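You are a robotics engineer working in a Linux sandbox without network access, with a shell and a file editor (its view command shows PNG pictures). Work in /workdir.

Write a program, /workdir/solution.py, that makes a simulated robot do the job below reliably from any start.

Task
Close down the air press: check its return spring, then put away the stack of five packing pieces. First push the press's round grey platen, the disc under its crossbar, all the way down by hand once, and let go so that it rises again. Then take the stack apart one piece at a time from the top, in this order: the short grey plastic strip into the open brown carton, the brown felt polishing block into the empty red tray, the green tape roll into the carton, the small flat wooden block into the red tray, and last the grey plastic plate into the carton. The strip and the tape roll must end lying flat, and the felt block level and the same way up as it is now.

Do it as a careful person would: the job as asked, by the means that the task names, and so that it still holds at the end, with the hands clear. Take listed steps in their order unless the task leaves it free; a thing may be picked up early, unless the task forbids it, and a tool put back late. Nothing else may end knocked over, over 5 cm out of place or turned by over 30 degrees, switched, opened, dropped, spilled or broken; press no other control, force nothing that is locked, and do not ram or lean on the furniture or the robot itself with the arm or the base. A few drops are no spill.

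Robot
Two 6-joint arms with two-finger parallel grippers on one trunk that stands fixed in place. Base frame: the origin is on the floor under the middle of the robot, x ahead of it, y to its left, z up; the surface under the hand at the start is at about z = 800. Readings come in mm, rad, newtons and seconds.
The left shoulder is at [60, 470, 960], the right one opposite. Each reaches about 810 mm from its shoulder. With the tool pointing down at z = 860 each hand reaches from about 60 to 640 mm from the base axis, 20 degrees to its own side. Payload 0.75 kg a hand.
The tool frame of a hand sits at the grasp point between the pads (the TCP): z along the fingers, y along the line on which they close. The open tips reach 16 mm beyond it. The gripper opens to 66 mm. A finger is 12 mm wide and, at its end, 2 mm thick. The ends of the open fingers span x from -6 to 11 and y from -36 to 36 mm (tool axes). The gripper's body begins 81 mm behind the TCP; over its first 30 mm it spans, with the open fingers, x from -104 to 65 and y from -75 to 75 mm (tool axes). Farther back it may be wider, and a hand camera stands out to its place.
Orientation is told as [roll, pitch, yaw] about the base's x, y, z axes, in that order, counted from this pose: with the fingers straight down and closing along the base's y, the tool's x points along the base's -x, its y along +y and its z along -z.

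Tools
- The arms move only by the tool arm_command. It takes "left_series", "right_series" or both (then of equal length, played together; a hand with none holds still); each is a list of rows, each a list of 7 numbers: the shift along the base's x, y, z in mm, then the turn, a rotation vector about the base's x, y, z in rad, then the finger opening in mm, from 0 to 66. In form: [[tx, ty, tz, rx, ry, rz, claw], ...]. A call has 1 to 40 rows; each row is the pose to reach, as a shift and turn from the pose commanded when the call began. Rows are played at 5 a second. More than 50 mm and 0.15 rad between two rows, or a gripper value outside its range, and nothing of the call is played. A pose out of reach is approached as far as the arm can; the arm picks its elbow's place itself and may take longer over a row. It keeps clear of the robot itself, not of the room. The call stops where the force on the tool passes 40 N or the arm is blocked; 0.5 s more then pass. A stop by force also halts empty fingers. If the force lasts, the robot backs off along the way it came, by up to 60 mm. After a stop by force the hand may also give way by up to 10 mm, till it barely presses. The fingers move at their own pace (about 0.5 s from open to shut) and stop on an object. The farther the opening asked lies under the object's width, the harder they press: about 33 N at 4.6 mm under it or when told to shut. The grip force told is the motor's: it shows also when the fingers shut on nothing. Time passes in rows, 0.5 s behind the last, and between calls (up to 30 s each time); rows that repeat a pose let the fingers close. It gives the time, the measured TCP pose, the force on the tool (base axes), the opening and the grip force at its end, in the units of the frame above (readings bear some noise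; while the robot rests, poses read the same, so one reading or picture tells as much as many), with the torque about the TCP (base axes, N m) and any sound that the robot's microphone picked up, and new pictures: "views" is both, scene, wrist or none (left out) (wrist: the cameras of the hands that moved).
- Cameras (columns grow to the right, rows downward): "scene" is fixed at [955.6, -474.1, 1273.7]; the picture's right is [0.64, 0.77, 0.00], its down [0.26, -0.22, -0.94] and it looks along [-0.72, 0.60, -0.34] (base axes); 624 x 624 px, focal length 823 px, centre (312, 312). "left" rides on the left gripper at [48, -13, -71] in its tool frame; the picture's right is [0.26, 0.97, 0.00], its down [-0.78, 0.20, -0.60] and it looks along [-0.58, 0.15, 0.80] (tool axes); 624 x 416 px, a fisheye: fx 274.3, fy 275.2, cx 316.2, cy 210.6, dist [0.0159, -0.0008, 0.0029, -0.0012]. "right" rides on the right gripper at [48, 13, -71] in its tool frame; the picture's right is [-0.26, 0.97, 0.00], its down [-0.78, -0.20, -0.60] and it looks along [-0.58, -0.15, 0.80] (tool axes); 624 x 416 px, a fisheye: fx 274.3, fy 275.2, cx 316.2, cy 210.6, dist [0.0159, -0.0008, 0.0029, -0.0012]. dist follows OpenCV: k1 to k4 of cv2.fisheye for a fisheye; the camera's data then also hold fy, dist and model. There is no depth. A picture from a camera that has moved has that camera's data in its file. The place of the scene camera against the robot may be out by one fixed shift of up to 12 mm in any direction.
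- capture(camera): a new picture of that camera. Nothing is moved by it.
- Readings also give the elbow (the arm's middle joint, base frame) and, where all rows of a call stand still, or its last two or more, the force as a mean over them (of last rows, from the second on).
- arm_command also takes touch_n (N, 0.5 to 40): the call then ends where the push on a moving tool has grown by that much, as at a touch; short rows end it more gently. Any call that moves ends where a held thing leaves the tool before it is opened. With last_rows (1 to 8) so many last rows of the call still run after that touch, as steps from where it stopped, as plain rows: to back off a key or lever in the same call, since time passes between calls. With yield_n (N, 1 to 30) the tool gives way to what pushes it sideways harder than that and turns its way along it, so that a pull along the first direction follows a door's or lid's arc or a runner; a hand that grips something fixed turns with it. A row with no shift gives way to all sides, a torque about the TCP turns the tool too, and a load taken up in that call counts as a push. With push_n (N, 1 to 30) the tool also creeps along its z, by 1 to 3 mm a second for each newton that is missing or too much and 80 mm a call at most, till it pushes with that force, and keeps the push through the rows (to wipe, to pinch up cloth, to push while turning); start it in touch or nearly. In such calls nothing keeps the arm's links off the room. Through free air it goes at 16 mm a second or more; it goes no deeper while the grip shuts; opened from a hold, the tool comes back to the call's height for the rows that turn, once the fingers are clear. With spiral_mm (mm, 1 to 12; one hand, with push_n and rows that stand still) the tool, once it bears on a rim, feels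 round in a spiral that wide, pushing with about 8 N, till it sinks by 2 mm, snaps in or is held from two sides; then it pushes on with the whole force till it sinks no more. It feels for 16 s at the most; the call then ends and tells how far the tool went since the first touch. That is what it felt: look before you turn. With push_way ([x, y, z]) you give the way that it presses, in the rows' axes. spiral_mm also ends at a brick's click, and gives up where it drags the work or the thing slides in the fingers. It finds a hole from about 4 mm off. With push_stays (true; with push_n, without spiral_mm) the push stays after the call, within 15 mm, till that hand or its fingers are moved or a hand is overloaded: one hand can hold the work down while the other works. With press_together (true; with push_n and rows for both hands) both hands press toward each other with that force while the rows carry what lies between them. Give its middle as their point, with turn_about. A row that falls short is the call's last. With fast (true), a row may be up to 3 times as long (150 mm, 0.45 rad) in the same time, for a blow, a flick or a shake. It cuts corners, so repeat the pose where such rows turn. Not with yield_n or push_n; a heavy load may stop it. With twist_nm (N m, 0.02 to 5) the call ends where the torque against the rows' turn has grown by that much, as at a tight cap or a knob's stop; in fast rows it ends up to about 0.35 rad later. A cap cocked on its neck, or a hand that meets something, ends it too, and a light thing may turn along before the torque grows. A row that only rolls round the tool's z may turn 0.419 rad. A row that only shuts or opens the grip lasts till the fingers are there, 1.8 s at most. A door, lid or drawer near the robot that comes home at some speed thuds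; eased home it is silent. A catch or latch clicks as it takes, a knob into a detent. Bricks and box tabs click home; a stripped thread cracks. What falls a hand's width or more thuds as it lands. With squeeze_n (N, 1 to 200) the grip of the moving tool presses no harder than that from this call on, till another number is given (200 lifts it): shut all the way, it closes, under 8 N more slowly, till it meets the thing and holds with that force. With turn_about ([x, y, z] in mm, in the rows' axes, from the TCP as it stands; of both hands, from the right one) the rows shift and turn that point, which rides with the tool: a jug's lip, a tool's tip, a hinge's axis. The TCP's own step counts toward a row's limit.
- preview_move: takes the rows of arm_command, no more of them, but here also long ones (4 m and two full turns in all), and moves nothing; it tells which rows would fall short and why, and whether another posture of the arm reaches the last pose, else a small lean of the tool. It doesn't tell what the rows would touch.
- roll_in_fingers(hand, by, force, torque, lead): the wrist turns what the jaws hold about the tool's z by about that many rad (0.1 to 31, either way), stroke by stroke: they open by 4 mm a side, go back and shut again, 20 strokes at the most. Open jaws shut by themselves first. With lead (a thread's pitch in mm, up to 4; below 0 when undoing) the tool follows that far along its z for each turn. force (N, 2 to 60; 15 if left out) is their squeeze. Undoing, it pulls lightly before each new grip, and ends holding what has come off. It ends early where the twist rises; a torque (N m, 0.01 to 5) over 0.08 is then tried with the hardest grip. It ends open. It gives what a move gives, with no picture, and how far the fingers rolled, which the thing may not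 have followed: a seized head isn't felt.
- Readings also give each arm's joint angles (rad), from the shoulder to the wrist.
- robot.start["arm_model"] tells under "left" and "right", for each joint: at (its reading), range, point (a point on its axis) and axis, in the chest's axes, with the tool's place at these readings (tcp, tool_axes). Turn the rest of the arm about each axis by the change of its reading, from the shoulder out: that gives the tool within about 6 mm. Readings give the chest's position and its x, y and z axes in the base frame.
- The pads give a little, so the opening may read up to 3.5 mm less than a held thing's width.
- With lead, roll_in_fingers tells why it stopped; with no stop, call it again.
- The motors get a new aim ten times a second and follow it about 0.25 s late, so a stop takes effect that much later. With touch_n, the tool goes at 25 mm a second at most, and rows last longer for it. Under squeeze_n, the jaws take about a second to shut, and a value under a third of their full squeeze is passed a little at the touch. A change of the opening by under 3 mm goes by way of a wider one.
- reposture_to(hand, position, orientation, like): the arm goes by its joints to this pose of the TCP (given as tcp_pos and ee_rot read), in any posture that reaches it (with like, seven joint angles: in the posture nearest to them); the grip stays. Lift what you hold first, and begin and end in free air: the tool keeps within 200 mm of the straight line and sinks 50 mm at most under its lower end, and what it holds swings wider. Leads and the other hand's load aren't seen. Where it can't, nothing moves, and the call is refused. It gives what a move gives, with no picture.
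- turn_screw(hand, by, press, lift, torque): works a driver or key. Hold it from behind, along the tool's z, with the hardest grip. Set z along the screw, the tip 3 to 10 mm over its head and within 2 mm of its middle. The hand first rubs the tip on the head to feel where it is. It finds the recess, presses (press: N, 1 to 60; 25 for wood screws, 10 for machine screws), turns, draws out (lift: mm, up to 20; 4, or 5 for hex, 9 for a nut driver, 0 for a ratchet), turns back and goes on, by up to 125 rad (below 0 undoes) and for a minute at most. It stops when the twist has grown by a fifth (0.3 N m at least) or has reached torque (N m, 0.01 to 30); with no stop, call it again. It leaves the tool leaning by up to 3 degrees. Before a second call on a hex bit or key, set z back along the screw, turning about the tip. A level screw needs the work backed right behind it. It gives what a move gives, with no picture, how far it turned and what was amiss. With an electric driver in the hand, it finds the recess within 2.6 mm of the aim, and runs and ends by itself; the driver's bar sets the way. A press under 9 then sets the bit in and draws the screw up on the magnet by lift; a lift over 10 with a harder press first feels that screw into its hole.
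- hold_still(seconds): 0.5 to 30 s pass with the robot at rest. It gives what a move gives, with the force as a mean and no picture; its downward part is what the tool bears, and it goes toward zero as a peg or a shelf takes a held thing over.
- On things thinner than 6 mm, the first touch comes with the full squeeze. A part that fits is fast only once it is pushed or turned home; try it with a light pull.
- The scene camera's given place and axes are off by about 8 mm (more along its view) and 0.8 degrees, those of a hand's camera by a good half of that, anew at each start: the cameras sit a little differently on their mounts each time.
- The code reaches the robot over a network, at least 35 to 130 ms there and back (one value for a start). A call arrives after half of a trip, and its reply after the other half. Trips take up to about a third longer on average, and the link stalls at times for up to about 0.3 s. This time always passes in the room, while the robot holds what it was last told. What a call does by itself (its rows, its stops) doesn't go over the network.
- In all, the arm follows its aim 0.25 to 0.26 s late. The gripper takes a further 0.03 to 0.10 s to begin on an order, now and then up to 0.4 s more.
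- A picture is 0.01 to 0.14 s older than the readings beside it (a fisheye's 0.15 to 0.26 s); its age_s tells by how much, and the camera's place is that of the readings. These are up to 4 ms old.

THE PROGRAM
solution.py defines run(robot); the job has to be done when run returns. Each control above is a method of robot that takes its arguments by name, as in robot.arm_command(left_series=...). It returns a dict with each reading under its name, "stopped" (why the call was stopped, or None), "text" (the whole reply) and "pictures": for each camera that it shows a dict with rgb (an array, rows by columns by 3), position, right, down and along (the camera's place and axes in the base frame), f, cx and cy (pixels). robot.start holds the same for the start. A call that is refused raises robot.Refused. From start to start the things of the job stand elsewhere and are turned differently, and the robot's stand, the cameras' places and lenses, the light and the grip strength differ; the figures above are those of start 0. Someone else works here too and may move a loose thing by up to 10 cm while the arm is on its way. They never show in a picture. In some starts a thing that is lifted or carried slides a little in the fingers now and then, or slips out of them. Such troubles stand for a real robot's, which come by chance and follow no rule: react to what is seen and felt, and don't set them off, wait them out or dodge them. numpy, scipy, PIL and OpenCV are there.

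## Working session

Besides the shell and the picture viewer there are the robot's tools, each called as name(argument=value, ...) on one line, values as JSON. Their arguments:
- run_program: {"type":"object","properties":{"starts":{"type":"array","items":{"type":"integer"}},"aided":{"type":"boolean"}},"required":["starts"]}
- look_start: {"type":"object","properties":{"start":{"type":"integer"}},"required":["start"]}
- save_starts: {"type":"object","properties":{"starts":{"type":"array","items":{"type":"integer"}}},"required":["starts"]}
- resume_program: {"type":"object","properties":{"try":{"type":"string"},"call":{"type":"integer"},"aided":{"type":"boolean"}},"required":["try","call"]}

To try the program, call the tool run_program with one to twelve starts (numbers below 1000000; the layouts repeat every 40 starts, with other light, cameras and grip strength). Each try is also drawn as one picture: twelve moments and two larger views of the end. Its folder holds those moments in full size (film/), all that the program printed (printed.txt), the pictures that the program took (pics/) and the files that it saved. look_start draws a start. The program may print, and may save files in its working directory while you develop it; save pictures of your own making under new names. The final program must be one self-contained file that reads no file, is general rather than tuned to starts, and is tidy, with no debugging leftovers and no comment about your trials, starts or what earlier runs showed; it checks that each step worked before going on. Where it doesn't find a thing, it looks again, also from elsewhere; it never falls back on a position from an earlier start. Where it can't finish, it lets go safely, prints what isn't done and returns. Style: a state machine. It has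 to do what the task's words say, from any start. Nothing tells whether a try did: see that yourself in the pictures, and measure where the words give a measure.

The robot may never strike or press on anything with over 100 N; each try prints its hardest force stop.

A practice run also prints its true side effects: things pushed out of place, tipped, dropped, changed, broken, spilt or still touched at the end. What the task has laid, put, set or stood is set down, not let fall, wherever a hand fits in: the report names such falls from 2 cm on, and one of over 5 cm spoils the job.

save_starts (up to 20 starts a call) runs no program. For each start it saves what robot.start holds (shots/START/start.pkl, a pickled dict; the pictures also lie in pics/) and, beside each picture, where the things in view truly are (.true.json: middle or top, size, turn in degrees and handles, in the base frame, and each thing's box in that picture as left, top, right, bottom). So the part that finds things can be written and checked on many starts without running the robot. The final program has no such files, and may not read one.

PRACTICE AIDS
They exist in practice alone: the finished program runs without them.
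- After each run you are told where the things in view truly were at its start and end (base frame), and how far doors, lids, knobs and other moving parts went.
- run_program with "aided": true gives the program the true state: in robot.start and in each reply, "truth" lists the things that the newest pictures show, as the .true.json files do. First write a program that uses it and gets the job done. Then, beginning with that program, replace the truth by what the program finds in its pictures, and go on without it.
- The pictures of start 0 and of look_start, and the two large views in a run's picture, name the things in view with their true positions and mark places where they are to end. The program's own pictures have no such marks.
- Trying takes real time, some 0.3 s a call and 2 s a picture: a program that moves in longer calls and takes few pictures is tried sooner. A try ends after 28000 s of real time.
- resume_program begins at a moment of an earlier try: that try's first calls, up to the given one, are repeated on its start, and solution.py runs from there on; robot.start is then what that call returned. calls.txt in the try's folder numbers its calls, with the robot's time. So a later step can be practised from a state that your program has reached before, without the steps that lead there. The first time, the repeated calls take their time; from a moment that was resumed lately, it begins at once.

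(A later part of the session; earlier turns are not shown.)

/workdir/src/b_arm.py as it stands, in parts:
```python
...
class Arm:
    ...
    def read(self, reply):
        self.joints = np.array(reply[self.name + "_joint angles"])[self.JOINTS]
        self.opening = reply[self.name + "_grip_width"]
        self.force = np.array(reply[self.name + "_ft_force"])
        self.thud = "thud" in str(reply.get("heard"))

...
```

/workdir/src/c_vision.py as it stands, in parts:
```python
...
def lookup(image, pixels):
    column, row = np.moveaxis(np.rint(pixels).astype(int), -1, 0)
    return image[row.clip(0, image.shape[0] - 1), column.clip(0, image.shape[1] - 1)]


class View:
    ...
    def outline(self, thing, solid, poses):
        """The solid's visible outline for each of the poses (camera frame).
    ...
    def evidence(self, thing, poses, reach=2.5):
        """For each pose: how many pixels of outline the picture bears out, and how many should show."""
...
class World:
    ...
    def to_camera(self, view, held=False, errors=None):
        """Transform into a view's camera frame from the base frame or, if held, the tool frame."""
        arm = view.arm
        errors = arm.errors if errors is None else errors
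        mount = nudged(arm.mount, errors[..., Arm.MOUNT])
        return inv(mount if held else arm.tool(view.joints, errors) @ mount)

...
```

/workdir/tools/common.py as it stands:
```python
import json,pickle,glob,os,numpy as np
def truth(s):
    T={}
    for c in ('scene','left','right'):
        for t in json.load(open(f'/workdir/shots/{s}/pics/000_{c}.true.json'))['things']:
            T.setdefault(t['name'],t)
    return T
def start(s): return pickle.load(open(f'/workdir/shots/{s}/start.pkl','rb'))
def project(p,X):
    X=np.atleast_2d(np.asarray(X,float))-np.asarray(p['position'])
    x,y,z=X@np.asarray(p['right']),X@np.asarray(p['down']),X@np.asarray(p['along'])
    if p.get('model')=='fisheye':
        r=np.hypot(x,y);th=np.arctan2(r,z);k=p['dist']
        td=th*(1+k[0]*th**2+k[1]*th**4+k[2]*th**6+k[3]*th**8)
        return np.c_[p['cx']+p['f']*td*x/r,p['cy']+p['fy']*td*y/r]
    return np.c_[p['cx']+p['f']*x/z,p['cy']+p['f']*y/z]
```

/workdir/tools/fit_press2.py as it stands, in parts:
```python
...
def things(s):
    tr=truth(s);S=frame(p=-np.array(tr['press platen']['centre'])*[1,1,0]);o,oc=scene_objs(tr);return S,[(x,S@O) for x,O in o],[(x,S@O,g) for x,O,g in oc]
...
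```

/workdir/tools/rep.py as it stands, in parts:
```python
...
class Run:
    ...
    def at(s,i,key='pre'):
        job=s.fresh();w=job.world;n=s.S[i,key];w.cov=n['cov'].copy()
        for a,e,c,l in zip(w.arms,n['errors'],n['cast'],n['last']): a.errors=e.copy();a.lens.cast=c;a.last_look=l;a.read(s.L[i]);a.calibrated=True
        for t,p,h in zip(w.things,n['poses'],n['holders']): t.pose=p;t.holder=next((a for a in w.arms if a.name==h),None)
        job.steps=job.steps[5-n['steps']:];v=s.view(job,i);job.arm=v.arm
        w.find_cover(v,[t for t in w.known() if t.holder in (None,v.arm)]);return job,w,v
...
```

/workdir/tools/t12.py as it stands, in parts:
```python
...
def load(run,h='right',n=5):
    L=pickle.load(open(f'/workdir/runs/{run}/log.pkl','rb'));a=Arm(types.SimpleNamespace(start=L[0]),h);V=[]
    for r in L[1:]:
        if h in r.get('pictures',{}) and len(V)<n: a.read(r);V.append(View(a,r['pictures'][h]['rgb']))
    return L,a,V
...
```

```bash
cd /workdir && cat src/d_plan.py
```

```text
# ------------------------------------------------------------------ planning

DOWN = np.diag([-1.0, 1.0, -1.0])   # the tool pointing down, its camera looking ahead
ROOMY = 30.0                        # gaps wider than this are all alike
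SAFE = 14.0                         # the gap to keep on the way


def pointing(yaw, tilt, bearing):
    """Tool rotation: turned by yaw about the vertical, then its tips swung out toward a bearing."""
    return about(Z, bearing) @ about(Y, -tilt) @ about(Z, yaw - bearing) @ DOWN


def least(*values):
    """A smooth minimum, so that the second worst of several margins counts as well."""
    return -1.5 * np.logaddexp.reduce(-np.array(np.broadcast_arrays(*values)) / 1.5)


def clearance(solids, poses, obstacles, level=BENCH):
    """For each pose of the moving solids: the least gap to all that stands higher than a level."""
    shape, poses = poses.shape[:-2], poses.reshape(-1, 4, 4)
    corners = place(poses, np.vstack([solid.corners for solid in solids]))
    low, high = corners.min((0, 1)) - ROOMY, corners.max((0, 1)) + ROOMY
    height = corners[..., 2].min(1) - level
    gap, edges = np.where(height < -1, height, ROOMY), [np.zeros((1, 3))]
    for thing in obstacles:
        for solid in thing.body:
            extent = place(thing.pose, solid.corners)
            if (extent.max(0) > low).all() and (extent.min(0) < high).all() and extent[:, 2].max() > level + 2:
                gap = np.minimum(gap, solid.distance(place(inv(thing.pose), corners)).min(1))
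                points = place(thing.pose, solid.points)
                edges.append(points[((points > low) & (points < high)).all(1)])
    for part in np.array_split(np.arange(len(poses)), len(poses) // 100 + 1):
        points = place(inv(poses[part]), np.vstack(edges))
        gap[part] = np.min([gap[part]] + [solid.distance(points).min(1) for solid in solids], axis=0)
    return gap.reshape(shape)


def plan_route(arm, goal, solids, obstacles):
    """Joint path to a pose: up, across at the lowest height that clears the obstacles, and down."""
    ends = np.array([arm.tool(), goal])
    at_ends = np.minimum(SAFE, clearance(solids, ends, obstacles) - 1)
    routes = []
    for height in ends[:, 2, 3].max() + np.arange(0, 300, 15):
        raised = arm.tool(arm.solve(shifted(ends, np.outer(height - ends[:, 2, 3], Z)), reserve=30)[0])
        rises, sinks = height - ends[:, 2, 3] > 3
        legs = [(raised[0], at_ends[0])] * int(rises) + [(raised[1] if sinks else goal, SAFE)]
        path, shortfall = arm.joints[None], 0
        for pose, wanted in legs + [(goal, at_ends[1])] * int(sinks):
            leg = arm.path_to(pose, 22, path[-1])
            path = np.vstack([path, leg])
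            shortfall += max(wanted - clearance(solids, arm.tool(leg), obstacles).min(), 0)
        routes.append((shortfall + 0.02 * height, path[1:]))
        if not shortfall:
            break
    return min(routes, key=lambda route: route[0])[1]


class Push:
    """A way to push the platen with one finger of the open hand, clear of the rest of the press.

    This near to full reach, the friction of a sinking arm reads as a force that, on top of the
    spring's, trips the force stop. So the push is made in strokes of the waist and the wrist, and
    the arm sinks between them, while the finger merely holds the platen. The numbers of a push are
    the finger's side and its spot on the platen (along and across the crossbar); at a stroke's end,
    the hand's swing about the line from the shoulder and its roll; how much more it is rolled at a
    stroke's start; and the elbow's bend at the end.
    """

    SPREAD = np.array([0, 3, 2, 0.15, 0.2, 0.2, 0.08])
    LEAST_BEND = 0.35
    STROKE = 40.0   # the length of a stroke
    GIVE = 9.0      # by about so much the arm gives way under the spring in the last stroke
    FLEX = 0.002    # by so much the elbow straightens per mm of a stroke, so that its friction helps

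    def __init__(self, arm, press):
        self.arm, self.press = arm, press
        self.target = None  # the depth, and what was to go, at the end of the last stroke
        self.boost = 0.0    # force that the spring has been found to need beyond the usual
        guesses = grid([-1, 1], [0], [23], np.arange(-1.6, 1.6, 0.15), circle(24) - np.pi, [0], [0.45, 0.7])
        self.refine(np.stack(guesses, 1), np.geomspace(1, 0.15, 14))

    def refine(self, guesses, scales):
        def mutate(numbers, scale):
            return numbers + scale * self.SPREAD * RANDOM.normal(size=numbers.shape)

        self.numbers = evolve(guesses, lambda numbers, _: self.rate(numbers), mutate, scales, 12, 12)
        self.merit = self.rate(self.numbers[None])[0]

    def update(self):
        """Adapt the push to what has been seen."""
        self.refine(self.numbers[None], np.geomspace(0.4, 0.1, 12))

    def stand_off(self, distance):
        return self.poses([-35], self.STROKE)[0] @ frame(-distance * Z)

    def poses(self, depths, to_go=0, numbers=None):
        """Tool poses at these depths (below 0: over the platen) with so much of a stroke to go."""
        numbers = self.numbers if numbers is None else numbers
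        side, along, across, swing, roll, more_roll, bend = numbers.T[..., None]
        arm, (depths, to_go) = self.arm, np.broadcast_arrays(depths, to_go)
        lever = place(nudged(frame(), arm.errors[Arm.HAND]), self.fingertip(side)) + arm.hand * Z
        lever = lever @ turn(arm.errors[Arm.HAND][3:])

        def triangle(depth, bend):
            """Shoulder, wrist and fingertip; the wrist's height is middle + radius * cos(swing)."""
            spot = np.broadcast_arrays(along, across - 0.3 * depth.clip(max=0), PLATEN_TOP + 5 - depth)
            spot = place(self.press.pose, np.stack(spot, -1) @ about(Z, BAR_ANGLE).T)
            x, y, z = np.moveaxis(spot - place(arm.base(arm.errors), arm.shoulder), -1, 0)
            span, length = np.sqrt(x * x + y * y + z * z), norm(lever, axis=-1)
            stretch, slope = abs(arm.upper + arm.fore * np.exp(1j * bend)), np.arccos(z / span)
            kink = np.arccos(np.clip((span ** 2 + length ** 2 - stretch ** 2) / (2 * span * length), -1, 0.999))
            return (frame(spot, about(Z, np.arctan2(y, x)) @ about(Y, slope)), kink,
                    z - length * np.cos(slope) * np.cos(kink), length * np.sin(slope) * np.sin(kink))

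        *_, middle, radius = triangle(depths + to_go, bend)
        wrist = middle + radius * np.cos(swing) - arm.fore * self.FLEX * to_go
        tip, kink, middle, radius = triangle(depths, bend + self.FLEX * to_go)
        swing = np.sign(swing) * np.arccos(np.clip((wrist - middle) / radius, -1, 1))
        rotation = about(Z, swing) @ about(Y, kink) @ about(Z, roll + more_roll * to_go / self.STROKE)
        return tip @ frame(0 * Z, rotation @ turn(np.cross(unit(lever), Z))) @ frame(-self.fingertip(side))

    @staticmethod
    def fingertip(side, opening=WIDE_OPEN):
        return TIP + np.multiply.outer(side, Y * opening / 2)

    def rate(self, numbers):
        to_go = self.STROKE * np.array([1, 1, 1, 0.5, 0, 1, 0.5, 0])
        poses = self.poses([-35, -15, 0, 19, 38, 36, 53, PLATEN_STROKE], to_go, numbers)
        hand = self.arm.solids(WIDE_OPEN)
        fingers, body = (clearance(part, poses, [self.press], BENCH + 62).min(1) for part in (hand[:2], hand[2:]))
        rim = PLATEN_RADIUS - 2 - norm(numbers[:, 1:3] - (2, 0), axis=1)
        spare, slack = self.arm.solve(poses)[1].min(1), numbers[:, 6] - self.LEAST_BEND
        shortfall = np.minimum([spare, rim - 6, 100 * slack, 30 * (abs(numbers[:, 3]) - 0.55)], 0).sum(0)
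        sweep = norm(twist_between(poses[:, 2], poses[:, -1])[:, 3:], axis=1)
        return least(1.6 * fingers, body, 1.5 * rim, 3 + 20 * slack) + 2 * shortfall - 3 * sweep

    def spot(self):
        """Where the finger is, in the press's frame."""
        return place(inv(self.press.pose) @ self.arm.tool(), self.fingertip(self.numbers[0], self.arm.opening))

    def depth(self):
        """How far the finger has the platen pushed in."""
        return PLATEN_TOP + 5 - self.spot()[2]

    def is_bearing(self):
        """Whether the finger is over the platen and bears a load."""
        reach = unit(self.arm.reach(self.arm.joints))
        return (self.arm.force @ unit(Z - reach[2] * reach) > 12 and self.depth() < PLATEN_STROKE + 7
                and norm(self.spot()[:2]) < PLATEN_RADIUS + 6)

    def withdraw(self):
        """Let the platen up gently and lift the finger off it."""
        for _ in range(8):
            if self.depth() < -20:
                return
            with suppress(Blocked):
                self.glide(self.depth() - self.STROKE if self.depth() > 45 else -35, self.STROKE)
        raise Blocked("the finger does not come off the platen")

    def glide(self, depth, to_go):
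        """Move to a pose of the push without pushing on; a platen that is in follows the finger."""
        now, options = self.depth(), np.arange(self.STROKE + 1)
        wound = options[np.argmin(norm(self.arm.solve(self.poses(now, options))[0] - self.arm.joints, axis=1))]
        rows = int(max(abs(depth - now), abs(to_go - wound)) / 7) + 1
        depths, to_go = np.linspace((now, wound), (depth, to_go), rows + 1)[1:].T
        self.bear(depths, to_go, (depths > -0.1) * (9 + 0.13 * depths))

    def stroke(self):
        """Wind the arm up with the finger on the platen, then push on as far as one stroke goes."""
        start = np.clip(self.depth() + 2, 0, PLATEN_STROKE + self.GIVE - self.STROKE)
        self.glide(start, self.STROKE)
        to_go = np.linspace(self.STROKE, 0, 8)[1:]
        self.bear(start + self.STROKE - to_go, to_go, 23 + self.boost + 0.09 * (start + self.STROKE - to_go))
        self.target = start + self.STROKE, 0

    def press_on(self):
        """Carry the last stroke a little farther."""
        short = max(PLATEN_STROKE - self.depth(), 0)
        self.boost = min(self.boost + 0.2 * short, 4)
        more = min(0.6 * short + 2.5, 5)
        depth, to_go = self.target = self.target[0] + more, max(self.target[1] - more, -5)
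        self.bear([depth], [to_go], [30 + self.boost])

    def bear(self, depths, to_go, forces):
        self.arm.lean(self.arm.solve(self.poses(depths, to_go))[0], self.fingertip(self.numbers[0]), forces)


def grasps(piece, width):
    """Tool poses, in the piece's frame, that take it from above where it has this width."""
    poses = [np.zeros((0, 4, 4))]
    pitch = np.linspace(-0.9, 0.9, 13)
    for axis, middle, span in piece.grips:
        down = -piece.pose[2, :3]
        if span == width and abs(axis @ down) < 0.7:
            down = unit(down - axis * (axis @ down))
            thickness = np.ptp(piece.corners @ down)
            depth = np.minimum(thickness / 2 - min(0.2 * thickness, 4) - 5 * abs(np.sin(pitch)), 8)
            poses.append(frame(middle, np.c_[np.cross(axis, down), axis, down] @ about(Y, pitch))
                         @ frame(np.outer(depth / np.cos(pitch), Z) - TIP))
    return np.concatenate(poses)


class Transfer:
    """A way for one arm to take a piece and to lay it in a container, right way up.

    Its numbers are the index of the grasp, and the piece's x, y and yaw in the container.
    """

    SPREAD = np.array([0.7, 8, 8, 0.3])
    APPROACH_GAP, RELEASE_GAP = 16.0, 9.0     # by so much the fingers are wider than the piece

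    def __init__(self, world, arm, width, piece, container, follower):
        self.world, self.arm, self.width = world, arm, width
        self.piece, self.container, self.follower = piece, container, follower
        self.opening = min(width + self.APPROACH_GAP, WIDE_OPEN)
        self.grasps, self.merit, self.origin = grasps(piece, width), -np.inf, piece.pose
        self.grasps = self.grasps[self.strain(piece.pose @ self.grasps) < 10] if len(self.grasps) else []
        if len(self.grasps):
            poses = piece.pose @ self.grasps
            gaps = clearance(arm.solids(self.opening), poses, self.obstacles(), piece.bottom())
            self.costs = self.strain(poses) + np.maximum(5 - gaps, 0) + 2 * np.arccos(-poses[:, 2, 2].clip(-1, 1))
            self.choose_spot()

    def obstacles(self):
        return [thing for thing in self.world.standing() if thing is not self.piece]

    def contents(self):
        return [thing for thing in self.obstacles() if thing is not self.container and self.container.holds(thing)]

    def strain(self, poses):
        """What it costs to work at, and over, poses that are near the limits of the arm."""
        spare = np.minimum(*self.arm.solve(np.array([poses, shifted(poses, 55 * Z)]))[1])
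        return 0.1 * np.maximum(40 - spare, 0) + np.maximum(12 - spare, 0)

    def choose_spot(self):
        """Search the whole container: its floor or, failing that, the top of what it holds."""
        for self.on_top in (False, True):
            limits = np.r_[len(self.grasps) / 2, self.container.size[:2] / 2 - 30, np.pi]
            guesses = RANDOM.uniform(-limits, limits, (1500, 4)) + (limits[0] - 0.5, 0, 0, 0)
            self.refine(guesses, np.geomspace(1, 0.1, 9), 30)
            if self.gaps(self.numbers[None])[0].min() > 1 or not self.contents():
                break

    def update(self):
        """Adapt the spot to how the piece really sits in the hand, and to what has been seen."""
        self.grasps, self.costs = inv(self.piece.pose)[None], np.zeros(1)
        merit = self.merit
        self.refine(self.numbers[None], np.geomspace(0.4, 0.05, 6), 8)
        if self.merit < min(merit - 1, 1):
            self.choose_spot()

    def refine(self, guesses, scales, keep):
        def mutate(numbers, scale):
            return numbers + scale * self.SPREAD * RANDOM.normal(size=numbers.shape)

        self.numbers = evolve(guesses, lambda numbers, _: self.rate(numbers), mutate, scales, keep, 7)
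        self.merit = self.rate(self.numbers[None])[0]

    def level(self):
        """The height at which the piece comes to rest."""
        return max([self.container.bottom() + 3] + [thing.top() for thing in self.contents() if self.on_top])

    def chosen(self, numbers):
        return np.rint(numbers[..., 0]).astype(int).clip(0, len(self.grasps) - 1)

    def spots(self, numbers):
        middles = place(self.container.pose, numbers[..., 1:] * (1, 1, 0))
        middles[..., 2] = self.level() + self.piece.size[2] / 2
        return frame(middles, about(Z, numbers[..., 3] + heading(self.container.pose)))

    def gaps(self, numbers):
        """The gaps around the piece and around the hand that lets go of it."""
        spots, around = self.spots(numbers), (self.obstacles(), self.level())
        hand = self.arm.solids(min(self.width + self.RELEASE_GAP, WIDE_OPEN))
        inside = (self.container.size[:2] / 2 - abs(numbers[:, 1:3])).min(1)
        return (np.minimum(inside, clearance(self.piece.body, spots, *around)),
                clearance(hand, spots @ self.grasps[self.chosen(numbers)], *around))

    def rate(self, numbers):
        spots, chosen, contents = self.spots(numbers), self.chosen(numbers), self.contents()
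        margin = ROOMY
        if self.on_top and contents:    # near the middle of what is to carry it
            middle = np.average([thing.pose[:2, 3] for thing in contents], 0, [thing.size.prod() for thing in contents])
            margin = 12 - 0.5 * norm(spots[:, :2, 3] - middle, axis=1)
        elif self.follower and not contents:    # leave a corner free for the piece that follows
            radius, *corner = grid(np.arange(25, 50, 1.5), (-1, 1), (-1, 1), [0])
            centres = np.stack(corner, 1) * (self.container.size / 2 - 2.5 - radius[:, None])
            centres = place(inv(spots) @ self.container.pose, centres) * (1, 1, 0)
            margin = np.minimum(self.piece.body[0].distance(centres), radius).max(1)
            margin -= norm(self.follower.corners[:, :2], axis=1).max()
        return least(*self.gaps(numbers), margin, 10) - self.costs[chosen] - self.strain(spots @ self.grasps[chosen])

    def grasp_pose(self):
        return self.piece.pose @ self.grasps[self.chosen(self.numbers)]

    def release_pose(self):
        return self.spots(self.numbers) @ self.grasps[self.chosen(self.numbers)]

    def hover_pose(self):
        return shifted(self.release_pose(), (self.container.top() + SAFE + 3 - self.level()) * Z)

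    def is_gripped(self):
        return -5 < self.arm.opening - self.width < 7
```

```bash
cd /workdir && cat src/e_job.py src/z_debug.py; cat tools/rep.py; cat tools/s.sh; cat tools/ed.py
```

```text
# ------------------------------------------------------------------ the job

class Job:
    """The state machine. Each state is a method that checks its own work and gives the next one."""

    SURVEY = [(290, 100, 1050, 0.0, 0.0), (270, 250, 1020, 0.7, 0.1), (330, 150, 1000, 1.5, 0.0),
              (280, -30, 1020, -0.8, 0.1), (340, 60, 1010, -0.2, 0.45)]     # x, y outward, z, yaw, tilt
    HOVER = 45.0        # height over a grasp from which it is checked
    PATIENCE = 6        # setbacks allowed in one step

    def __init__(self, robot):
        self.robot = robot
        self.arms = [Arm(robot, "right"), Arm(robot, "left")]
        self.press = make_press()
        tray = make_container("red tray", 150, 130, 32, "red")
        carton = make_container("carton", 118, 118, 45, "brown")
        self.steps = [(make_block("strip", 86, 18, 16, "grey"), carton), (make_felt_block(), tray),
                      (make_tape_roll(), carton), (make_block("wooden block", 43, 50, 8, "brown"), tray),
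                      (make_block("plate", 87, 51, 15, "grey"), carton)]
        self.containers = [tray, carton]
        self.pieces = [piece for piece, _ in self.steps]
        self.world = World(self.arms, self.containers + self.pieces + [self.press])
        self.arm = self.push = self.transfer = None
        self.pushed, self.setbacks, self.complaints = False, 0, []

    def run(self):
        state = self.survey
        while state:
            try:
                state = state()
            except (Setback, self.robot.Refused) as trouble:
                print(f"Setback in '{state.__name__}': {trouble}")
                self.setbacks += 1
                state = self.recover if self.setbacks < self.PATIENCE + 3 else None
        undone = ["the platen is not pushed all the way down"] * (not self.pushed) + self.complaints
        undone += [f"the {piece.name} is not laid in the {container.name}" for piece, container in self.steps]
        print("Not done: " + "; ".join(undone) + "." if undone else "The job is done.")

    # ---- moves and looks that the states share

    def held(self):
        return next((thing for thing in self.world.known() if thing.holder), None)

    def travel(self, pose, claw=None, arm=None):
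        arm, held = arm or self.arm, self.held()
        solids = arm.solids(max(arm.opening, claw or 0))
        if held and held.holder is arm:
            solids = solids + [Solid(place(held.pose, held.body[0].corners), step=100)]
        arm.follow(plan_route(arm, pose, solids, self.world.standing()), claw)

    def park(self, arm):
        pose = frame((250, 450 * arm.side, 1100), DOWN)
        if norm((arm.tool() - pose)[:3, 3]) > 40:
            self.travel(pose, arm=arm)

    def use(self, arm):
        self.arm = arm
        for other in self.arms:
            if other is not arm:
                self.park(other)

    def look(self, *wanted):
        """Take in a picture, which must show the wanted things. Tells whether one has moved."""
        view, held = self.arm.photograph(), self.held()
        if held:
            if not self.transfer.is_gripped():
                raise Setback(f"the {held.name} is not in the hand")
            self.world.doubt(held, SLIP)
        moved = [self.world.has_moved(view, thing) for thing in wanted if thing is not self.press]
        verdicts = self.world.observe(view)
        for thing in wanted:
            if not verdicts.get(thing):
                if thing is not held:
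                    self.world.forget(thing, *filter(thing.holds, self.world.standing()))
                raise Setback(f"the {thing.name} is not seen where it should be")
        return any(moved)

    # ---- finding things

    def survey(self):
        """Look over the bench with each hand in turn, till all is found and both are calibrated."""
        world, views = self.world, []
        for arm in self.arms:
            if arm.calibrated and not self.missing():
                continue
            self.use(arm)
            own, elsewhere = [], min(self.setbacks, 1) * RANDOM.uniform(-1, 1, 3) * (40, 60, 0)
            for x, y, z, yaw, tilt in self.SURVEY:
                rotation = pointing(-arm.side * yaw, tilt, -0.3 * arm.side)
                self.travel(frame(elsewhere + (x, arm.side * y, z), rotation), WIDE_OPEN)
                own.append(arm.photograph())
            if not arm.calibrated:
                world.align_camera(own)
                if not world.known():
                    world.find_container(own, self.containers[self.setbacks % 2])
            arm.calibrated |= world.calibrate(own, self.containers)
            if arm.calibrated:
                views += own
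                self.find_missing(views)
        if self.missing() or not all(arm.calibrated for arm in self.arms):
            raise Setback("not found: " + ", ".join(thing.name for thing in self.missing() or self.containers))
        return self.next_step

    def missing(self):
        needed = {thing for step in self.steps for thing in step} | {self.press}
        return [thing for thing in self.world.things if thing.pose is None and thing in needed]

    def find_missing(self, views):
        world, stacked = self.world, [piece for piece, _ in self.steps]
        for container in self.containers:
            if container.pose is None:
                world.find_container(views, container)
        if self.press.pose is None:
            world.find_press(views, self.press)
        if not all(arm.calibrated for arm in self.arms):
            return
        if any(piece.pose is None for piece in stacked):
            world.forget(*stacked)
            any(world.find_stack(views, stacked[top:]) for top in range(len(stacked) - 1))
        for piece in self.pieces[::-1]:
            if piece.pose is None:
                tops = [other.top() for other in self.pieces if other.pose is not None]
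                world.find_piece(views, piece, [BENCH, BENCH + 3] * 2 + tops)

    def next_step(self):
        if not self.pushed:
            return self.approach_platen
        return self.choose_grasp if self.steps else self.finish

    # ---- the press

    def approach_platen(self):
        push = self.push = max((Push(arm, self.press) for arm in self.arms), key=lambda push: push.merit)
        self.use(push.arm)
        self.travel(push.stand_off(90), WIDE_OPEN)
        self.look(self.press)
        push.update()
        self.arm.move(push.stand_off(8), 10)
        self.look(self.press)
        push.update()
        self.arm.move(push.poses([-9], push.STROKE)[0], 8, within=2.5)
        return self.push_platen

    def push_platen(self):
        """Stroke on until the platen rests at the end of its travel: it thuds, or goes no farther."""
        push, deepest, last = self.push, 0, 0
        for attempt in range(40):
            try:
                push.press_on() if last > PLATEN_STROKE - 10 else push.stroke()
            except Blocked:     # the spring has pushed the hand back a little
                last, push.boost = 0, max(push.boost - 0.4, -1)
                if deepest > PLATEN_STROKE - 1.5 - 0.12 * attempt:
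                    return self.check_platen
                continue
            if not push.is_bearing():
                raise Setback("the finger is not on the platen")
            depth = push.depth()
            if depth > PLATEN_STROKE - 4 and (self.arm.thud or depth < last + 0.8):
                return self.check_platen
            deepest, last = max(deepest, depth), depth
        raise Setback("the platen does not go all the way down")

    def check_platen(self):
        self.world.platen_is_down(self.arm.photograph(), self.press)
        self.pushed, self.setbacks = True, 0
        return self.release_platen

    def release_platen(self):
        self.push.withdraw()
        if self.world.platen_is_down(self.arm.photograph(), self.press):
            self.complaints.append("the platen has not risen again")
        self.arm.move(self.push.stand_off(90), 12)
        self.push = None
        return self.next_step

    # ---- the stack

    def choose_grasp(self):
        (piece, container), *later = self.steps
        follower = next((other for other, target in later if target is container), None)
        self.transfer = max((Transfer(self.world, arm, width, piece, container, follower)
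                             for arm in self.arms for width in {grip[2] for grip in piece.grips}),
                            key=lambda transfer: transfer.merit - 0.1 * transfer.width)
        if self.transfer.merit < -15:
            raise Setback(f"no way is found to bring the {piece.name} into the {container.name}")
        self.use(self.transfer.arm)
        return self.reach

    def reach(self):
        transfer, piece = self.transfer, self.transfer.piece
        self.travel(shifted(transfer.grasp_pose(), self.HOVER * Z), transfer.opening)
        self.world.doubt(piece, 3 * FLAT)
        if self.look(piece):
            return self.choose_grasp
        self.arm.move(shifted(transfer.grasp_pose(), (min(piece.size[2], 24) + 6) * Z), 10, within=2.5)
        self.world.doubt(piece, FLAT)
        if self.look(piece):
            return self.choose_grasp
        return self.grasp

    def grasp(self):
        arm, piece = self.arm, self.transfer.piece
        arm.move(self.transfer.grasp_pose(), 6, within=1.5)
        arm.grip(self.transfer.width - 8, rows=5)
        if not self.transfer.is_gripped():
            raise Setback(f"the fingers did not close on the {piece.name}")
        self.transfer.origin = piece.pose
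        self.world.put(piece, inv(arm.tool()) @ piece.pose, FREE, holder=arm)
        return self.lift

    def lift(self):
        self.arm.move(shifted(self.arm.tool(), 22 * Z), 6)
        self.look(self.transfer.piece)
        self.transfer.update()
        return self.carry

    def carry(self):
        transfer = self.transfer
        for _ in range(5):
            if transfer.merit < -12:
                break
            self.travel(transfer.hover_pose())
            self.look(transfer.piece, transfer.container)
            transfer.update()
            if norm(twist_between(self.arm.tool(), transfer.hover_pose()) / FREE) < 12:
                return self.set_down
        raise Setback(f"no room is found in the {transfer.container.name}")

    def set_down(self):
        arm, transfer, piece = self.arm, self.transfer, self.transfer.piece
        arm.move(transfer.hover_pose(), 8, within=2.5)
        arm.move(shifted(transfer.release_pose(), 7 * Z), 6)
        self.look(piece, transfer.container)
        transfer.update()
        arm.move(shifted(transfer.release_pose(), Z), 4)
        self.let_go()
        return self.inspect

    def let_go(self):
        arm, piece = self.arm, self.held()
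        self.world.put(piece, arm.tool() @ piece.pose, 2 * FREE)
        arm.grip(self.transfer.width + Transfer.RELEASE_GAP, rows=4)
        arm.move(shifted(arm.tool(), 65 * Z), 9)

    def inspect(self):
        piece, container = self.steps[0]
        self.look(container, piece)
        if not container.holds(piece) or piece.pose[2, 2] < np.cos(0.5 if self.transfer.on_top else 0.13):
            raise Setback(f"the {piece.name} does not lie flat in the {container.name}")
        self.steps.pop(0)
        self.setbacks = 0
        return self.next_step

    # ---- setbacks and the end

    def recover(self):
        """Free the hand, laying back what it holds, and then look over the bench again."""
        arm, held = self.arm, self.held()
        if self.push:
            push, self.push = self.push, None
            if self.press.pose is not None and push.depth() > 0 and push.is_bearing():
                push.withdraw()
            arm.move(shifted(arm.tool(), 25 * Z) @ frame(-70 * Z), 8)
        elif held and self.transfer.is_gripped():
            back = self.transfer.origin @ inv(held.pose)
            self.travel(shifted(back, 22 * Z))
            arm.move(back, 5, within=2.5)
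            self.let_go()
        else:
            if held:
                self.world.forget(held)
            arm.grip(arm.opening + Transfer.RELEASE_GAP)
            arm.move(shifted(arm.tool(), max(BENCH + 140 - arm.tool()[2, 3], 5) * Z), 10)
        return self.survey if self.setbacks < self.PATIENCE else self.finish

    def finish(self):
        for arm in sorted(self.arms, key=lambda arm: arm is not self.arm):
            self.park(arm)


def run(robot):
    Job(robot).run()


# ---- development only
import pickle, time, traceback, builtins
np.set_printoptions(precision=1, suppress=True, linewidth=200)
WALL = [0, time.time()]; LOG = []; JOB = []; SNAP = {}
class Spy:
    def __init__(s, robot):
        s.r = robot; s.start = robot.start; s.Refused = robot.Refused; LOG.append(dict(robot.start, call='start'))
    def __getattr__(s, name):
        def f(**k):
            t0 = time.time(); r = getattr(s.r, name)(**k); WALL[0] += time.time() - t0; LOG.append(dict(r, call=name, args=k))
            if r['stopped'] or 'reach' in r['text']: say('STOP', (r['stopped'] or 'reach')[:130].replace('the force on the tool passed its limit','F').split('(the read')[0], len(k.get('left_series', k.get('right_series', ()))))
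            for l in r['text'].split('\n'):
                if 'sound' in l or 'heard' in l: say('SOUND', l[:100])
            if r.get('pictures') and JOB: snap('pre')
            return r
        return f
NOTES = open('notes.txt', 'w')
def say(*a): builtins.print(len(LOG) - 1, *a, file=NOTES, flush=True)
def print(*a): say('PRINT', *a); builtins.print(len(LOG) - 1, str(*a)[:110])
def snap(key):
    w = JOB[0].world
    SNAP[len(LOG) - 1, key] = dict(cov=w.cov.copy(), errors=[a.errors.copy() for a in w.arms], cast=[a.lens.cast for a in w.arms], last=[a.last_look for a in w.arms], poses=[t.pose for t in w.things], holders=[t.holder and t.holder.name for t in w.things], steps=len(JOB[0].steps))
def wrap(cls, name, after):
    f = getattr(cls, name)
    @__import__("functools").wraps(f)
    def g(s, *a, **k):
        r = f(s, *a, **k); after(s, r, *a); return r
    setattr(cls, name, g)
def brief(P): return 'None' if P is None else '%s y%.0f t%.0f' % (P[:3, 3], np.degrees(np.arctan2(P[1, 0], P[0, 0])), np.degrees(np.arccos(min(P[2, 2], 1))))
DEG = np.array([1, 1, 1, 57.3, 57.3, 57.3])
wrap(Job, '__init__', lambda s, r, *a: JOB.append(s))
wrap(Job, 'survey', lambda s, r: say('survey', '; '.join(t.name[:5] + brief(t.pose) for t in s.world.things[:3] + s.world.things[-1:]), 't%.0f' % LOG[-1]['time']))
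wrap(World, 'shows', lambda s, r, v, t, p: say('locate', t.name, len(v), r, brief(p), s.tally(v, t, p[None])[:, 0].round()))
wrap(World, 'platen_is_down', lambda s, r, v, p: say('PLATEN down', r))
wrap(World, 'has_moved', lambda s, r, v, t: r and say('MOVED', t.name, brief(t.pose)))
def _obs(s, r, v, things=None):
    snap('post')
    if things is None: say(' look', ' '.join('%s%s%.0f/%.0f' % ((t.name[:2], ':' if r[t] else '!') + tuple(np.ravel(v.evidence(t, (s.to_camera(v, t.holder) @ t.pose)[None])))) for t in r), *[twist_between(GRIP[0], t.pose) * DEG for t in s.things if t.holder])
wrap(World, 'observe', _obs)
wrap(Job, 'approach_platen', lambda s, r: say('push', s.arm.name, '%.1f' % s.push.merit, s.push.numbers * [1, 1, 1, 57, 57, 57, 100]))
def _bear(p, r, *x):
    a = p.arm; u = unit(a.reach(a.joints)); o = place(inv(p.press.pose) @ a.tool(), p.fingertip(p.numbers[0])) @ about(Z, BAR_ANGLE)
    say(' d%.1f at %.0f,%.0f F%.0f,%.0f' % (p.depth(), *o[:2], u @ a.force, unit(Z - u[2] * u) @ a.force))
wrap(Push, 'bear', _bear)
wrap(Job, 'choose_grasp', lambda s, r: say('PLAN', s.transfer.piece.name, s.arm.name, 'w%d m%.1f' % (s.transfer.width, s.transfer.merit), brief(s.transfer.grasp_pose() @ frame(rotation=DOWN))))
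GRIP = [None]
def _grasp(s, r):
    t = s.transfer; GRIP[0] = t.piece.pose; say(' grasp w%.1f' % s.arm.opening, 'miss', place(s.arm.tool(), TIP) - place(t.origin @ t.grasps[t.chosen(t.numbers)], TIP))
wrap(Job, 'grasp', _grasp)
wrap(Job, 'inspect', lambda s, r: say(' laid', brief(s.transfer.piece.pose), 'off', twist_between(s.transfer.spots(s.transfer.numbers), s.transfer.piece.pose) * DEG, 'gaps', np.ravel(s.transfer.gaps(s.transfer.numbers[None])), 't%.0f' % LOG[-1]['time']))
real_run = run
def run(robot):
    try: real_run(Spy(robot))
    except Exception: say(traceback.format_exc()); builtins.print(traceback.format_exc())
    finally: say('wall robot %.0f all %.0f cpu %.0f' % (WALL[0], time.time() - WALL[1], time.process_time())); pickle.dump(LOG, open('log.pkl', 'wb')); pickle.dump(SNAP, open('snap.pkl', 'wb'))
exec(open('/workdir/tools/dev.py').read())
class Run:
    def __init__(s,run):
        d=glob.glob(f'/workdir/runs/{run}')[0];s.L=pickle.load(open(d+'/log.pkl','rb'));s.S=pickle.load(open(d+'/snap.pkl','rb'))
        s.pics=[i for i,r in enumerate(s.L) if i and r.get('pictures')]
    def fresh(s): return Job(types.SimpleNamespace(start=s.L[0]))
    def view(s,job,i):
        h,=s.L[i]['pictures'];a=next(a for a in job.arms if a.name==h);a.read(s.L[i]);return View(a,s.L[i]['pictures'][h]['rgb'])
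    def at(s,i,key='pre'):
        job=s.fresh();w=job.world;n=s.S[i,key];w.cov=n['cov'].copy()
        for a,e,c,l in zip(w.arms,n['errors'],n['cast'],n['last']): a.errors=e.copy();a.lens.cast=c;a.last_look=l;a.read(s.L[i]);a.calibrated=True
        for t,p,h in zip(w.things,n['poses'],n['holders']): t.pose=p;t.holder=next((a for a in w.arms if a.name==h),None)
        job.steps=job.steps[5-n['steps']:];v=s.view(job,i);job.arm=v.arm
        w.find_cover(v,[t for t in w.known() if t.holder in (None,v.arm)]);return job,w,v
def brief(P): return 'None' if P is None else '%s y%.0f t%.0f' % (P[:3, 3], np.degrees(np.arctan2(P[1, 0], P[0, 0])), np.degrees(np.arccos(min(P[2, 2], 1))))
if __name__=='__main__':
    R=Run(sys.argv[1]);T=[]
    for i in sys.argv[2:]:
        key='pre' if i.endswith('p') else 'post';i=int(i.rstrip('p'))
        job,w,v=R.at(i,key if (i,key) in R.S else 'pre');T.append(overlay(w,v,v.rgb,k=1 if len(sys.argv)>3 else 2))
    sheet(T,min(2,len(T)))
#!/bin/sh
# short digest of runs
for d in /workdir/runs/$1*; do echo "== ${d##*/}"; python - $d <<'P'
import sys,re
o=[]
for l in open(sys.argv[1]+'/notes.txt'):
    n,_,t=l.strip().partition(' ');t=t.strip()
    if re.match(r'd-?\d',t):
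        d=float(t.split()[0][1:]);o.append('%.0f'%d if d<60 else t.replace(' at ','@').replace(' ',''))
    elif t.startswith('STOP'): o.append('X'+n if 'F at' in t else 'STOP%s(%s)'%(n,t[5:50]))
    elif t.startswith('SOUND'): o.append(t.split()[-1]+n)
    elif t.startswith('push'): o.append(' '.join(t.split()[1:3]))
    elif t.startswith('PLATEN'): o.append('DOWN' if 'True' in t else 'UP')
    elif t.startswith('MOVED'): o.append('MOVED%s:%s'%(n,t[6:10]))
    elif t.startswith('PLAN'): o.append('|'+t[5:7]+('L' if ' left ' in t else 'R')+re.search(r' m(-?\d+)',t).group(1))
    elif 'Setback' in t: o.append('SETBACK'+n)
    elif t.startswith('wall'): o.append(t)
print(' '.join(o))
P
done
def sub(name,*pairs):
    import glob
    f=glob.glob(f'/workdir/src/{name}_*.py')[0];s=open(f).read()
    for a,b in zip(pairs[::2],pairs[1::2]):
        assert s.count(a)==1,(s.count(a),a);s=s.replace(a,b)
    open(f,'w').write(s)
def cut(name,a,b,new):
    import glob
    f=glob.glob(f'/workdir/src/{name}_*.py')[0];s=open(f).read();assert s.count(a)==1,(s.count(a),a);i=s.index(a);j=s.index(b,i) if b else len(s)
    open(f,'w').write(s[:i]+new+s[j:])
```

```bash
cd /workdir && sed -n '/PLAN/,$p' runs/035_start3/notes.txt | cut -c1-200 | head -30; python tools/rep.py 035_start3 48 50 54p 54 70p 70
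```

```text
41 PLAN strip left w18 m1.8 [407.4 -78.8 895.9] y-90 t34
43  look re:190/201 st:304/410 fe:296/329 ta:75/85 pr:377/414
49  look re:149/162 st:204/419 fe:373/508 ta:132/144 pr:386/425
52  grasp w16.9 miss [-0.6 -0.6 -1.3]
54  look re:139/140 st!93/302 fe:251/424 ta:193/206 pr:446/478 [0. 0. 0. 0. 0. 0.]
54 PRINT Setback in 'lift': the strip is not seen where it should be
60 survey red t[ 345.4 -273.8  816. ] y-17 t0; carto[464.5  73.7 822.5] y-171 t0; strip[406.1 -82.5 880.5] y90 t0; press[699.2 -96.6 800. ] y-0 t0 t187
60 PLAN strip left w18 m2.3 [406.1 -78.3 894.4] y-90 t34
62  look re:175/211 st:274/374 fe:230/339 ta:40/56 pr:379/423
64  look re:133/162 st:242/417 fe:393/591 ta:61/134 pr:386/428
68  grasp w16.9 miss [-0.1  0.5 -0.6]
70  look re:139/148 st!122/302 fe:298/441 ta:71/143 pr:428/465 [0. 0. 0. 0. 0. 0.]
70 PRINT Setback in 'lift': the strip is not seen where it should be
74 survey red t[ 345.  -273.7  816. ] y-16 t0; carto[463.8  74.2 822.4] y-171 t0; strip[406.  -83.3 881.9] y90 t1; press[698.7 -96.  800. ] y-0 t0 t212
74 PLAN strip left w18 m2.0 [406.2 -79.2 895.5] y-89 t34
76  look re:198/212 st:252/325 fe:213/266 pr:386/430
78  look re:143/151 st:202/427 fe:209/369 ta:84/104 pr:401/438
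82  grasp w16.9 miss [-0.6 -0.7 -0.1]
84  look re:140/141 st!113/317 fe:275/431 ta:85/123 pr:415/463 [0. 0. 0. 0. 0. 0.]
84 PRINT Setback in 'lift': the strip is not seen where it should be
88 survey red t[ 345.2 -273.7  816. ] y-16 t0; carto[464.   74.3 822.4] y-171 t0; strip[407.  -83.6 880.6] y90 t2; press[698.3 -95.6 800. ] y-0 t0 t238
88 PLAN strip left w18 m-1.8 [406.4 -79.5 894.2] y-92 t34
90  look re:175/197 st:285/385 fe:226/386 ta:46/78 pr:396/441
93  look re:118/155 st:249/420 fe:381/563 ta:52/139 pr:347/425
95  grasp w16.9 miss [-2.2 -1.2 -2. ]
97  look re:110/136 st!64/319 fe:327/501 ta:31/131 pr:435/475 [0. 0. 0. 0. 0. 0.]
97 PRINT Setback in 'lift': the strip is not seen where it should be
101 survey red t[ 345.8 -273.9  816. ] y-16 t0; carto[463.8  74.6 822.4] y-171 t0; strip[401.4 -80.4 882.5] y90 t5; press[698.3 -95.  800. ] y-0 t0 t262
101 PLAN strip left w18 m-0.7 [400.3 -76.8 895.4] y-93 t35
103  look re:137/202 st:245/382 fe:258/365 ta:12/73 pr:428/481Traceback (most recent call last):
  File "/workdir/tools/rep.py", line 20, in <module>
    job,w,v=R.at(i,key if (i,key) in R.S else 'pre');T.append(overlay(w,v,v.rgb,k=1 if len(sys.argv)>3 else 2))
            ~~~~^^^^^^^^^^^^^^^^^^^^^^^^^^^^^^^^^^^^
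  File "/workdir/tools/rep.py", line 10, in at
    job=s.fresh();w=job.world;n=s.S[i,key];w.cov=n['cov'].copy()
                                ~~~^^^^^^^
KeyError: (48, 'pre')
```

```bash
cd /workdir && cat tools/dev.py; python tools/rep.py 035_start3 43 49 54p 54 70p 70
```

```text
import sys,glob,pickle,time,types; sys.path.insert(0,'/workdir/tools')
from common import truth,start
exec(compile(''.join(open(f).read() for f in sorted(glob.glob('/workdir/src/[a-y]_*.py'))),'sol','exec'))
np.set_printoptions(precision=1,suppress=True,linewidth=200)
NAMES={'strip':'short grey plastic strip','felt block':'felt polishing block','tape roll':'insulating tape','wooden block':'wooden packing piece','plate':'grey plastic plate','carton':'coaster carton','tray':'red parts tray','press':'press platen'}
def truepose(t):
    if 'yaw' not in t: return frame(t['centre'][:2]+[800])
    return frame(t['centre'][:2]+[np.mean(t['foot_top_z'])],about(Z,np.radians(t['yaw'])))
def overlay(world,view,rgb,things=None,k=2,gamma=.8):
    im=cv2.resize((255*(rgb/255.)**gamma).astype('u1'),None,fx=k,fy=k,interpolation=cv2.INTER_CUBIC)
    for t in things or list(view.cover):
        if t.pose is None: continue
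        for so in t.looks:
            for u in (view.outline(t,so,(world.to_camera(view,t.holder)@t.pose)[None])[2]+.5)*k-.5: cv2.circle(im,(int(u[0]*16),int(u[1]*16)),14,(0,255,255),-1,cv2.LINE_AA,4)
    return im
def sheet(tiles,cols,path='/workdir/tmp/a.png'):
    tiles=list(tiles)+[tiles[0]*0]*(-len(tiles)%cols)
    cv2.imwrite(path,np.vstack([np.hstack(tiles[i:i+cols]) for i in range(0,len(tiles),cols)])[...,::-1])
```

View /workdir/tmp/a.png

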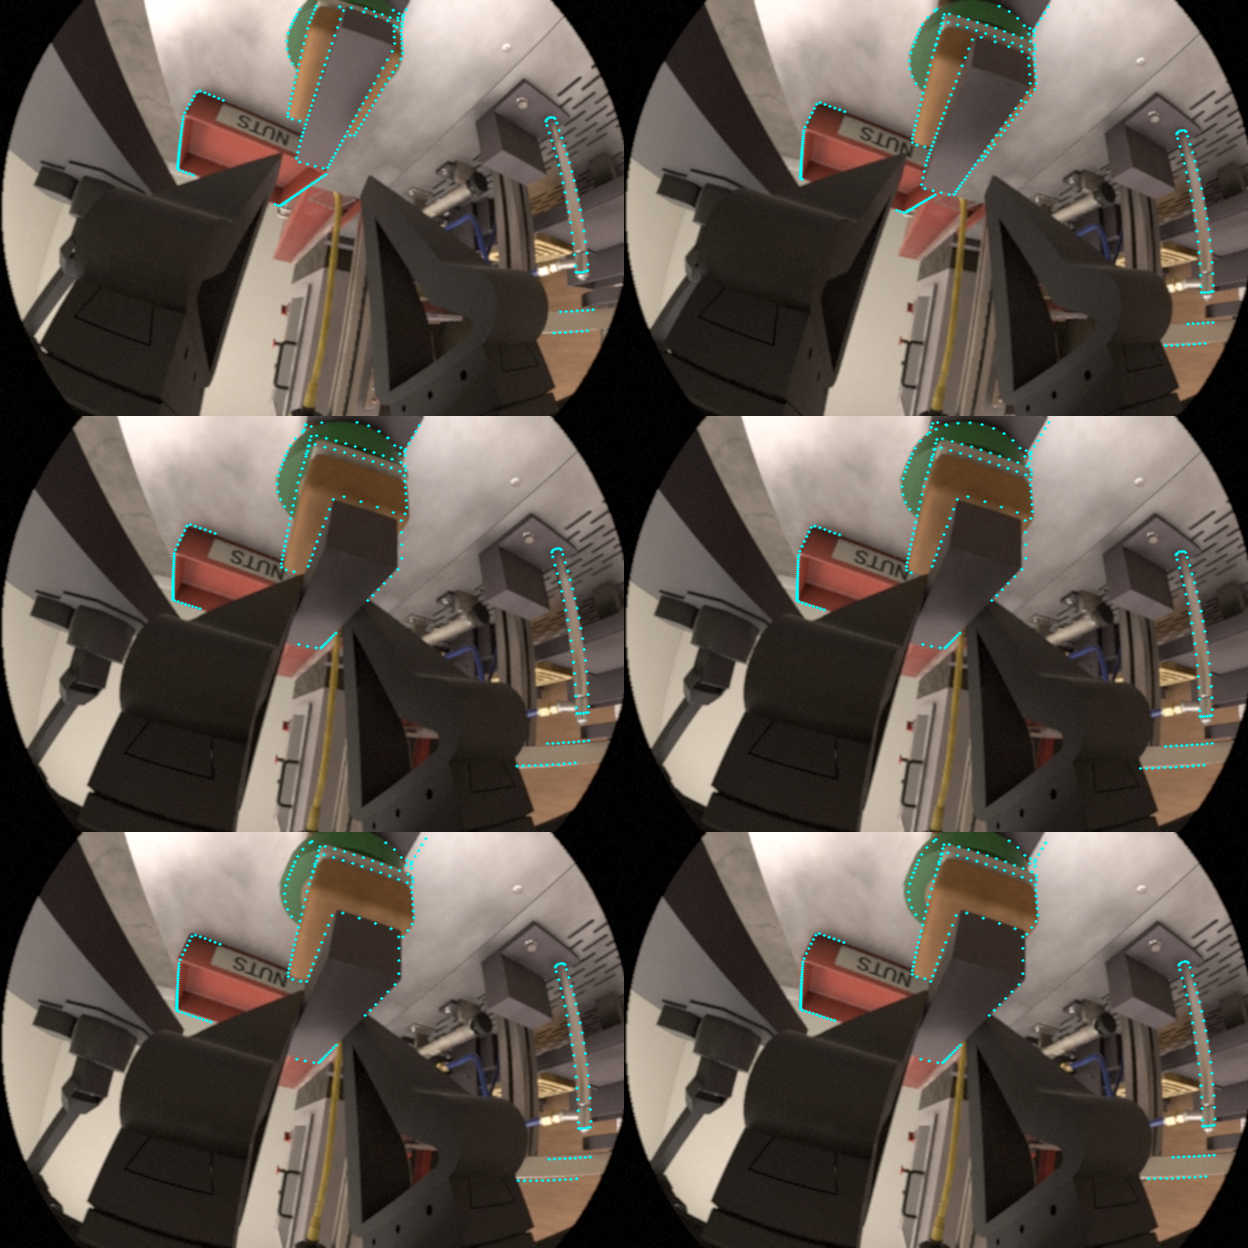

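```bash
cd /workdir && cat > tools/t19.py <<'E'
exec(open('/workdir/tools/rep.py').read().split("if __name__")[0])
out=[]
for d in sorted(glob.glob('runs/035*')):
    R=Run(d[5:])
    for i in R.pics:
        if (i,'post') not in R.S: continue
        n=R.S[i,'post']
        if any(p is None for p in n['poses']) or i<22: continue
        job,w,v=R.at(i,'post')
        image=cv2.GaussianBlur(v.rgb.astype(np.float32),(0,0),0.7)
        ch=np.log(image[...,::2]+8)-np.log(image[...,1:2]+8)-v.lens.cast
        F=np.dstack([ch,image.mean(2)])
        for k,t in enumerate(w.things[:7]):
            if t not in v.cover: continue
            so=t.looks[0]
            _,_,px,o,l=v.outline(t,so,(w.to_camera(v,t.holder)@t.pose)[None])
            if l.sum()<60: continue
            out.append((d[5:],i,k,bool(t.holder),lookup(F,px-4*o),lookup(F,px+4*o),l,np.ravel(v.evidence(t,(w.to_camera(v,t.holder)@t.pose)[None])),n['steps']))
pickle.dump(out,open('tmp/col.pkl','wb'))
E
time python tools/t19.py; cat > tmp/c.py <<'E'
import pickle,numpy as np,cv2
O=pickle.load(open('tmp/col.pkl','rb'))
def hist(F,l,ax):
    im=np.zeros((300,300))
    x=((F[:,0]+.3)/.8*300).astype(int).clip(0,299)
    y=((.3-F[:,1])/.7*300).astype(int).clip(0,299) if ax==0 else (299-F[:,2]*300/255).astype(int).clip(0,299)
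    if ax==1: x=((F[:,1]+.6*F[:,0]+.2)/.5*300).astype(int).clip(0,299)
    np.add.at(im,(y,x),l);im=cv2.GaussianBlur(im,(0,0),1.2);return (255*(im/im.max())**.4).astype('u1')
T=[]
for ax in (0,1):
  row=[]
  for k,held in ((2,False),(2,True),(6,False),(6,True)):
    S=[o for o in O if o[2]==k and o[3]==held]
    a,b,l=(np.concatenate([o[j] for o in S]) for j in (4,5,6))
    im=np.dstack([0*hist(a,l,ax),hist(a,l,ax),hist(b,l,ax)])
    if ax==0: im[:,112]=80;im[128]=80
    else: im[:,120]=80;im[:,141]=50
    im[0]=255;im[:,0]=255
    row.append(im)
  T.append(np.hstack(row))
cv2.imwrite('tmp/a.png',np.vstack(T))
E
python tmp/c.py
```

```text
real	0m47.916s
user	0m59.225s
sys	0m0.431s
```

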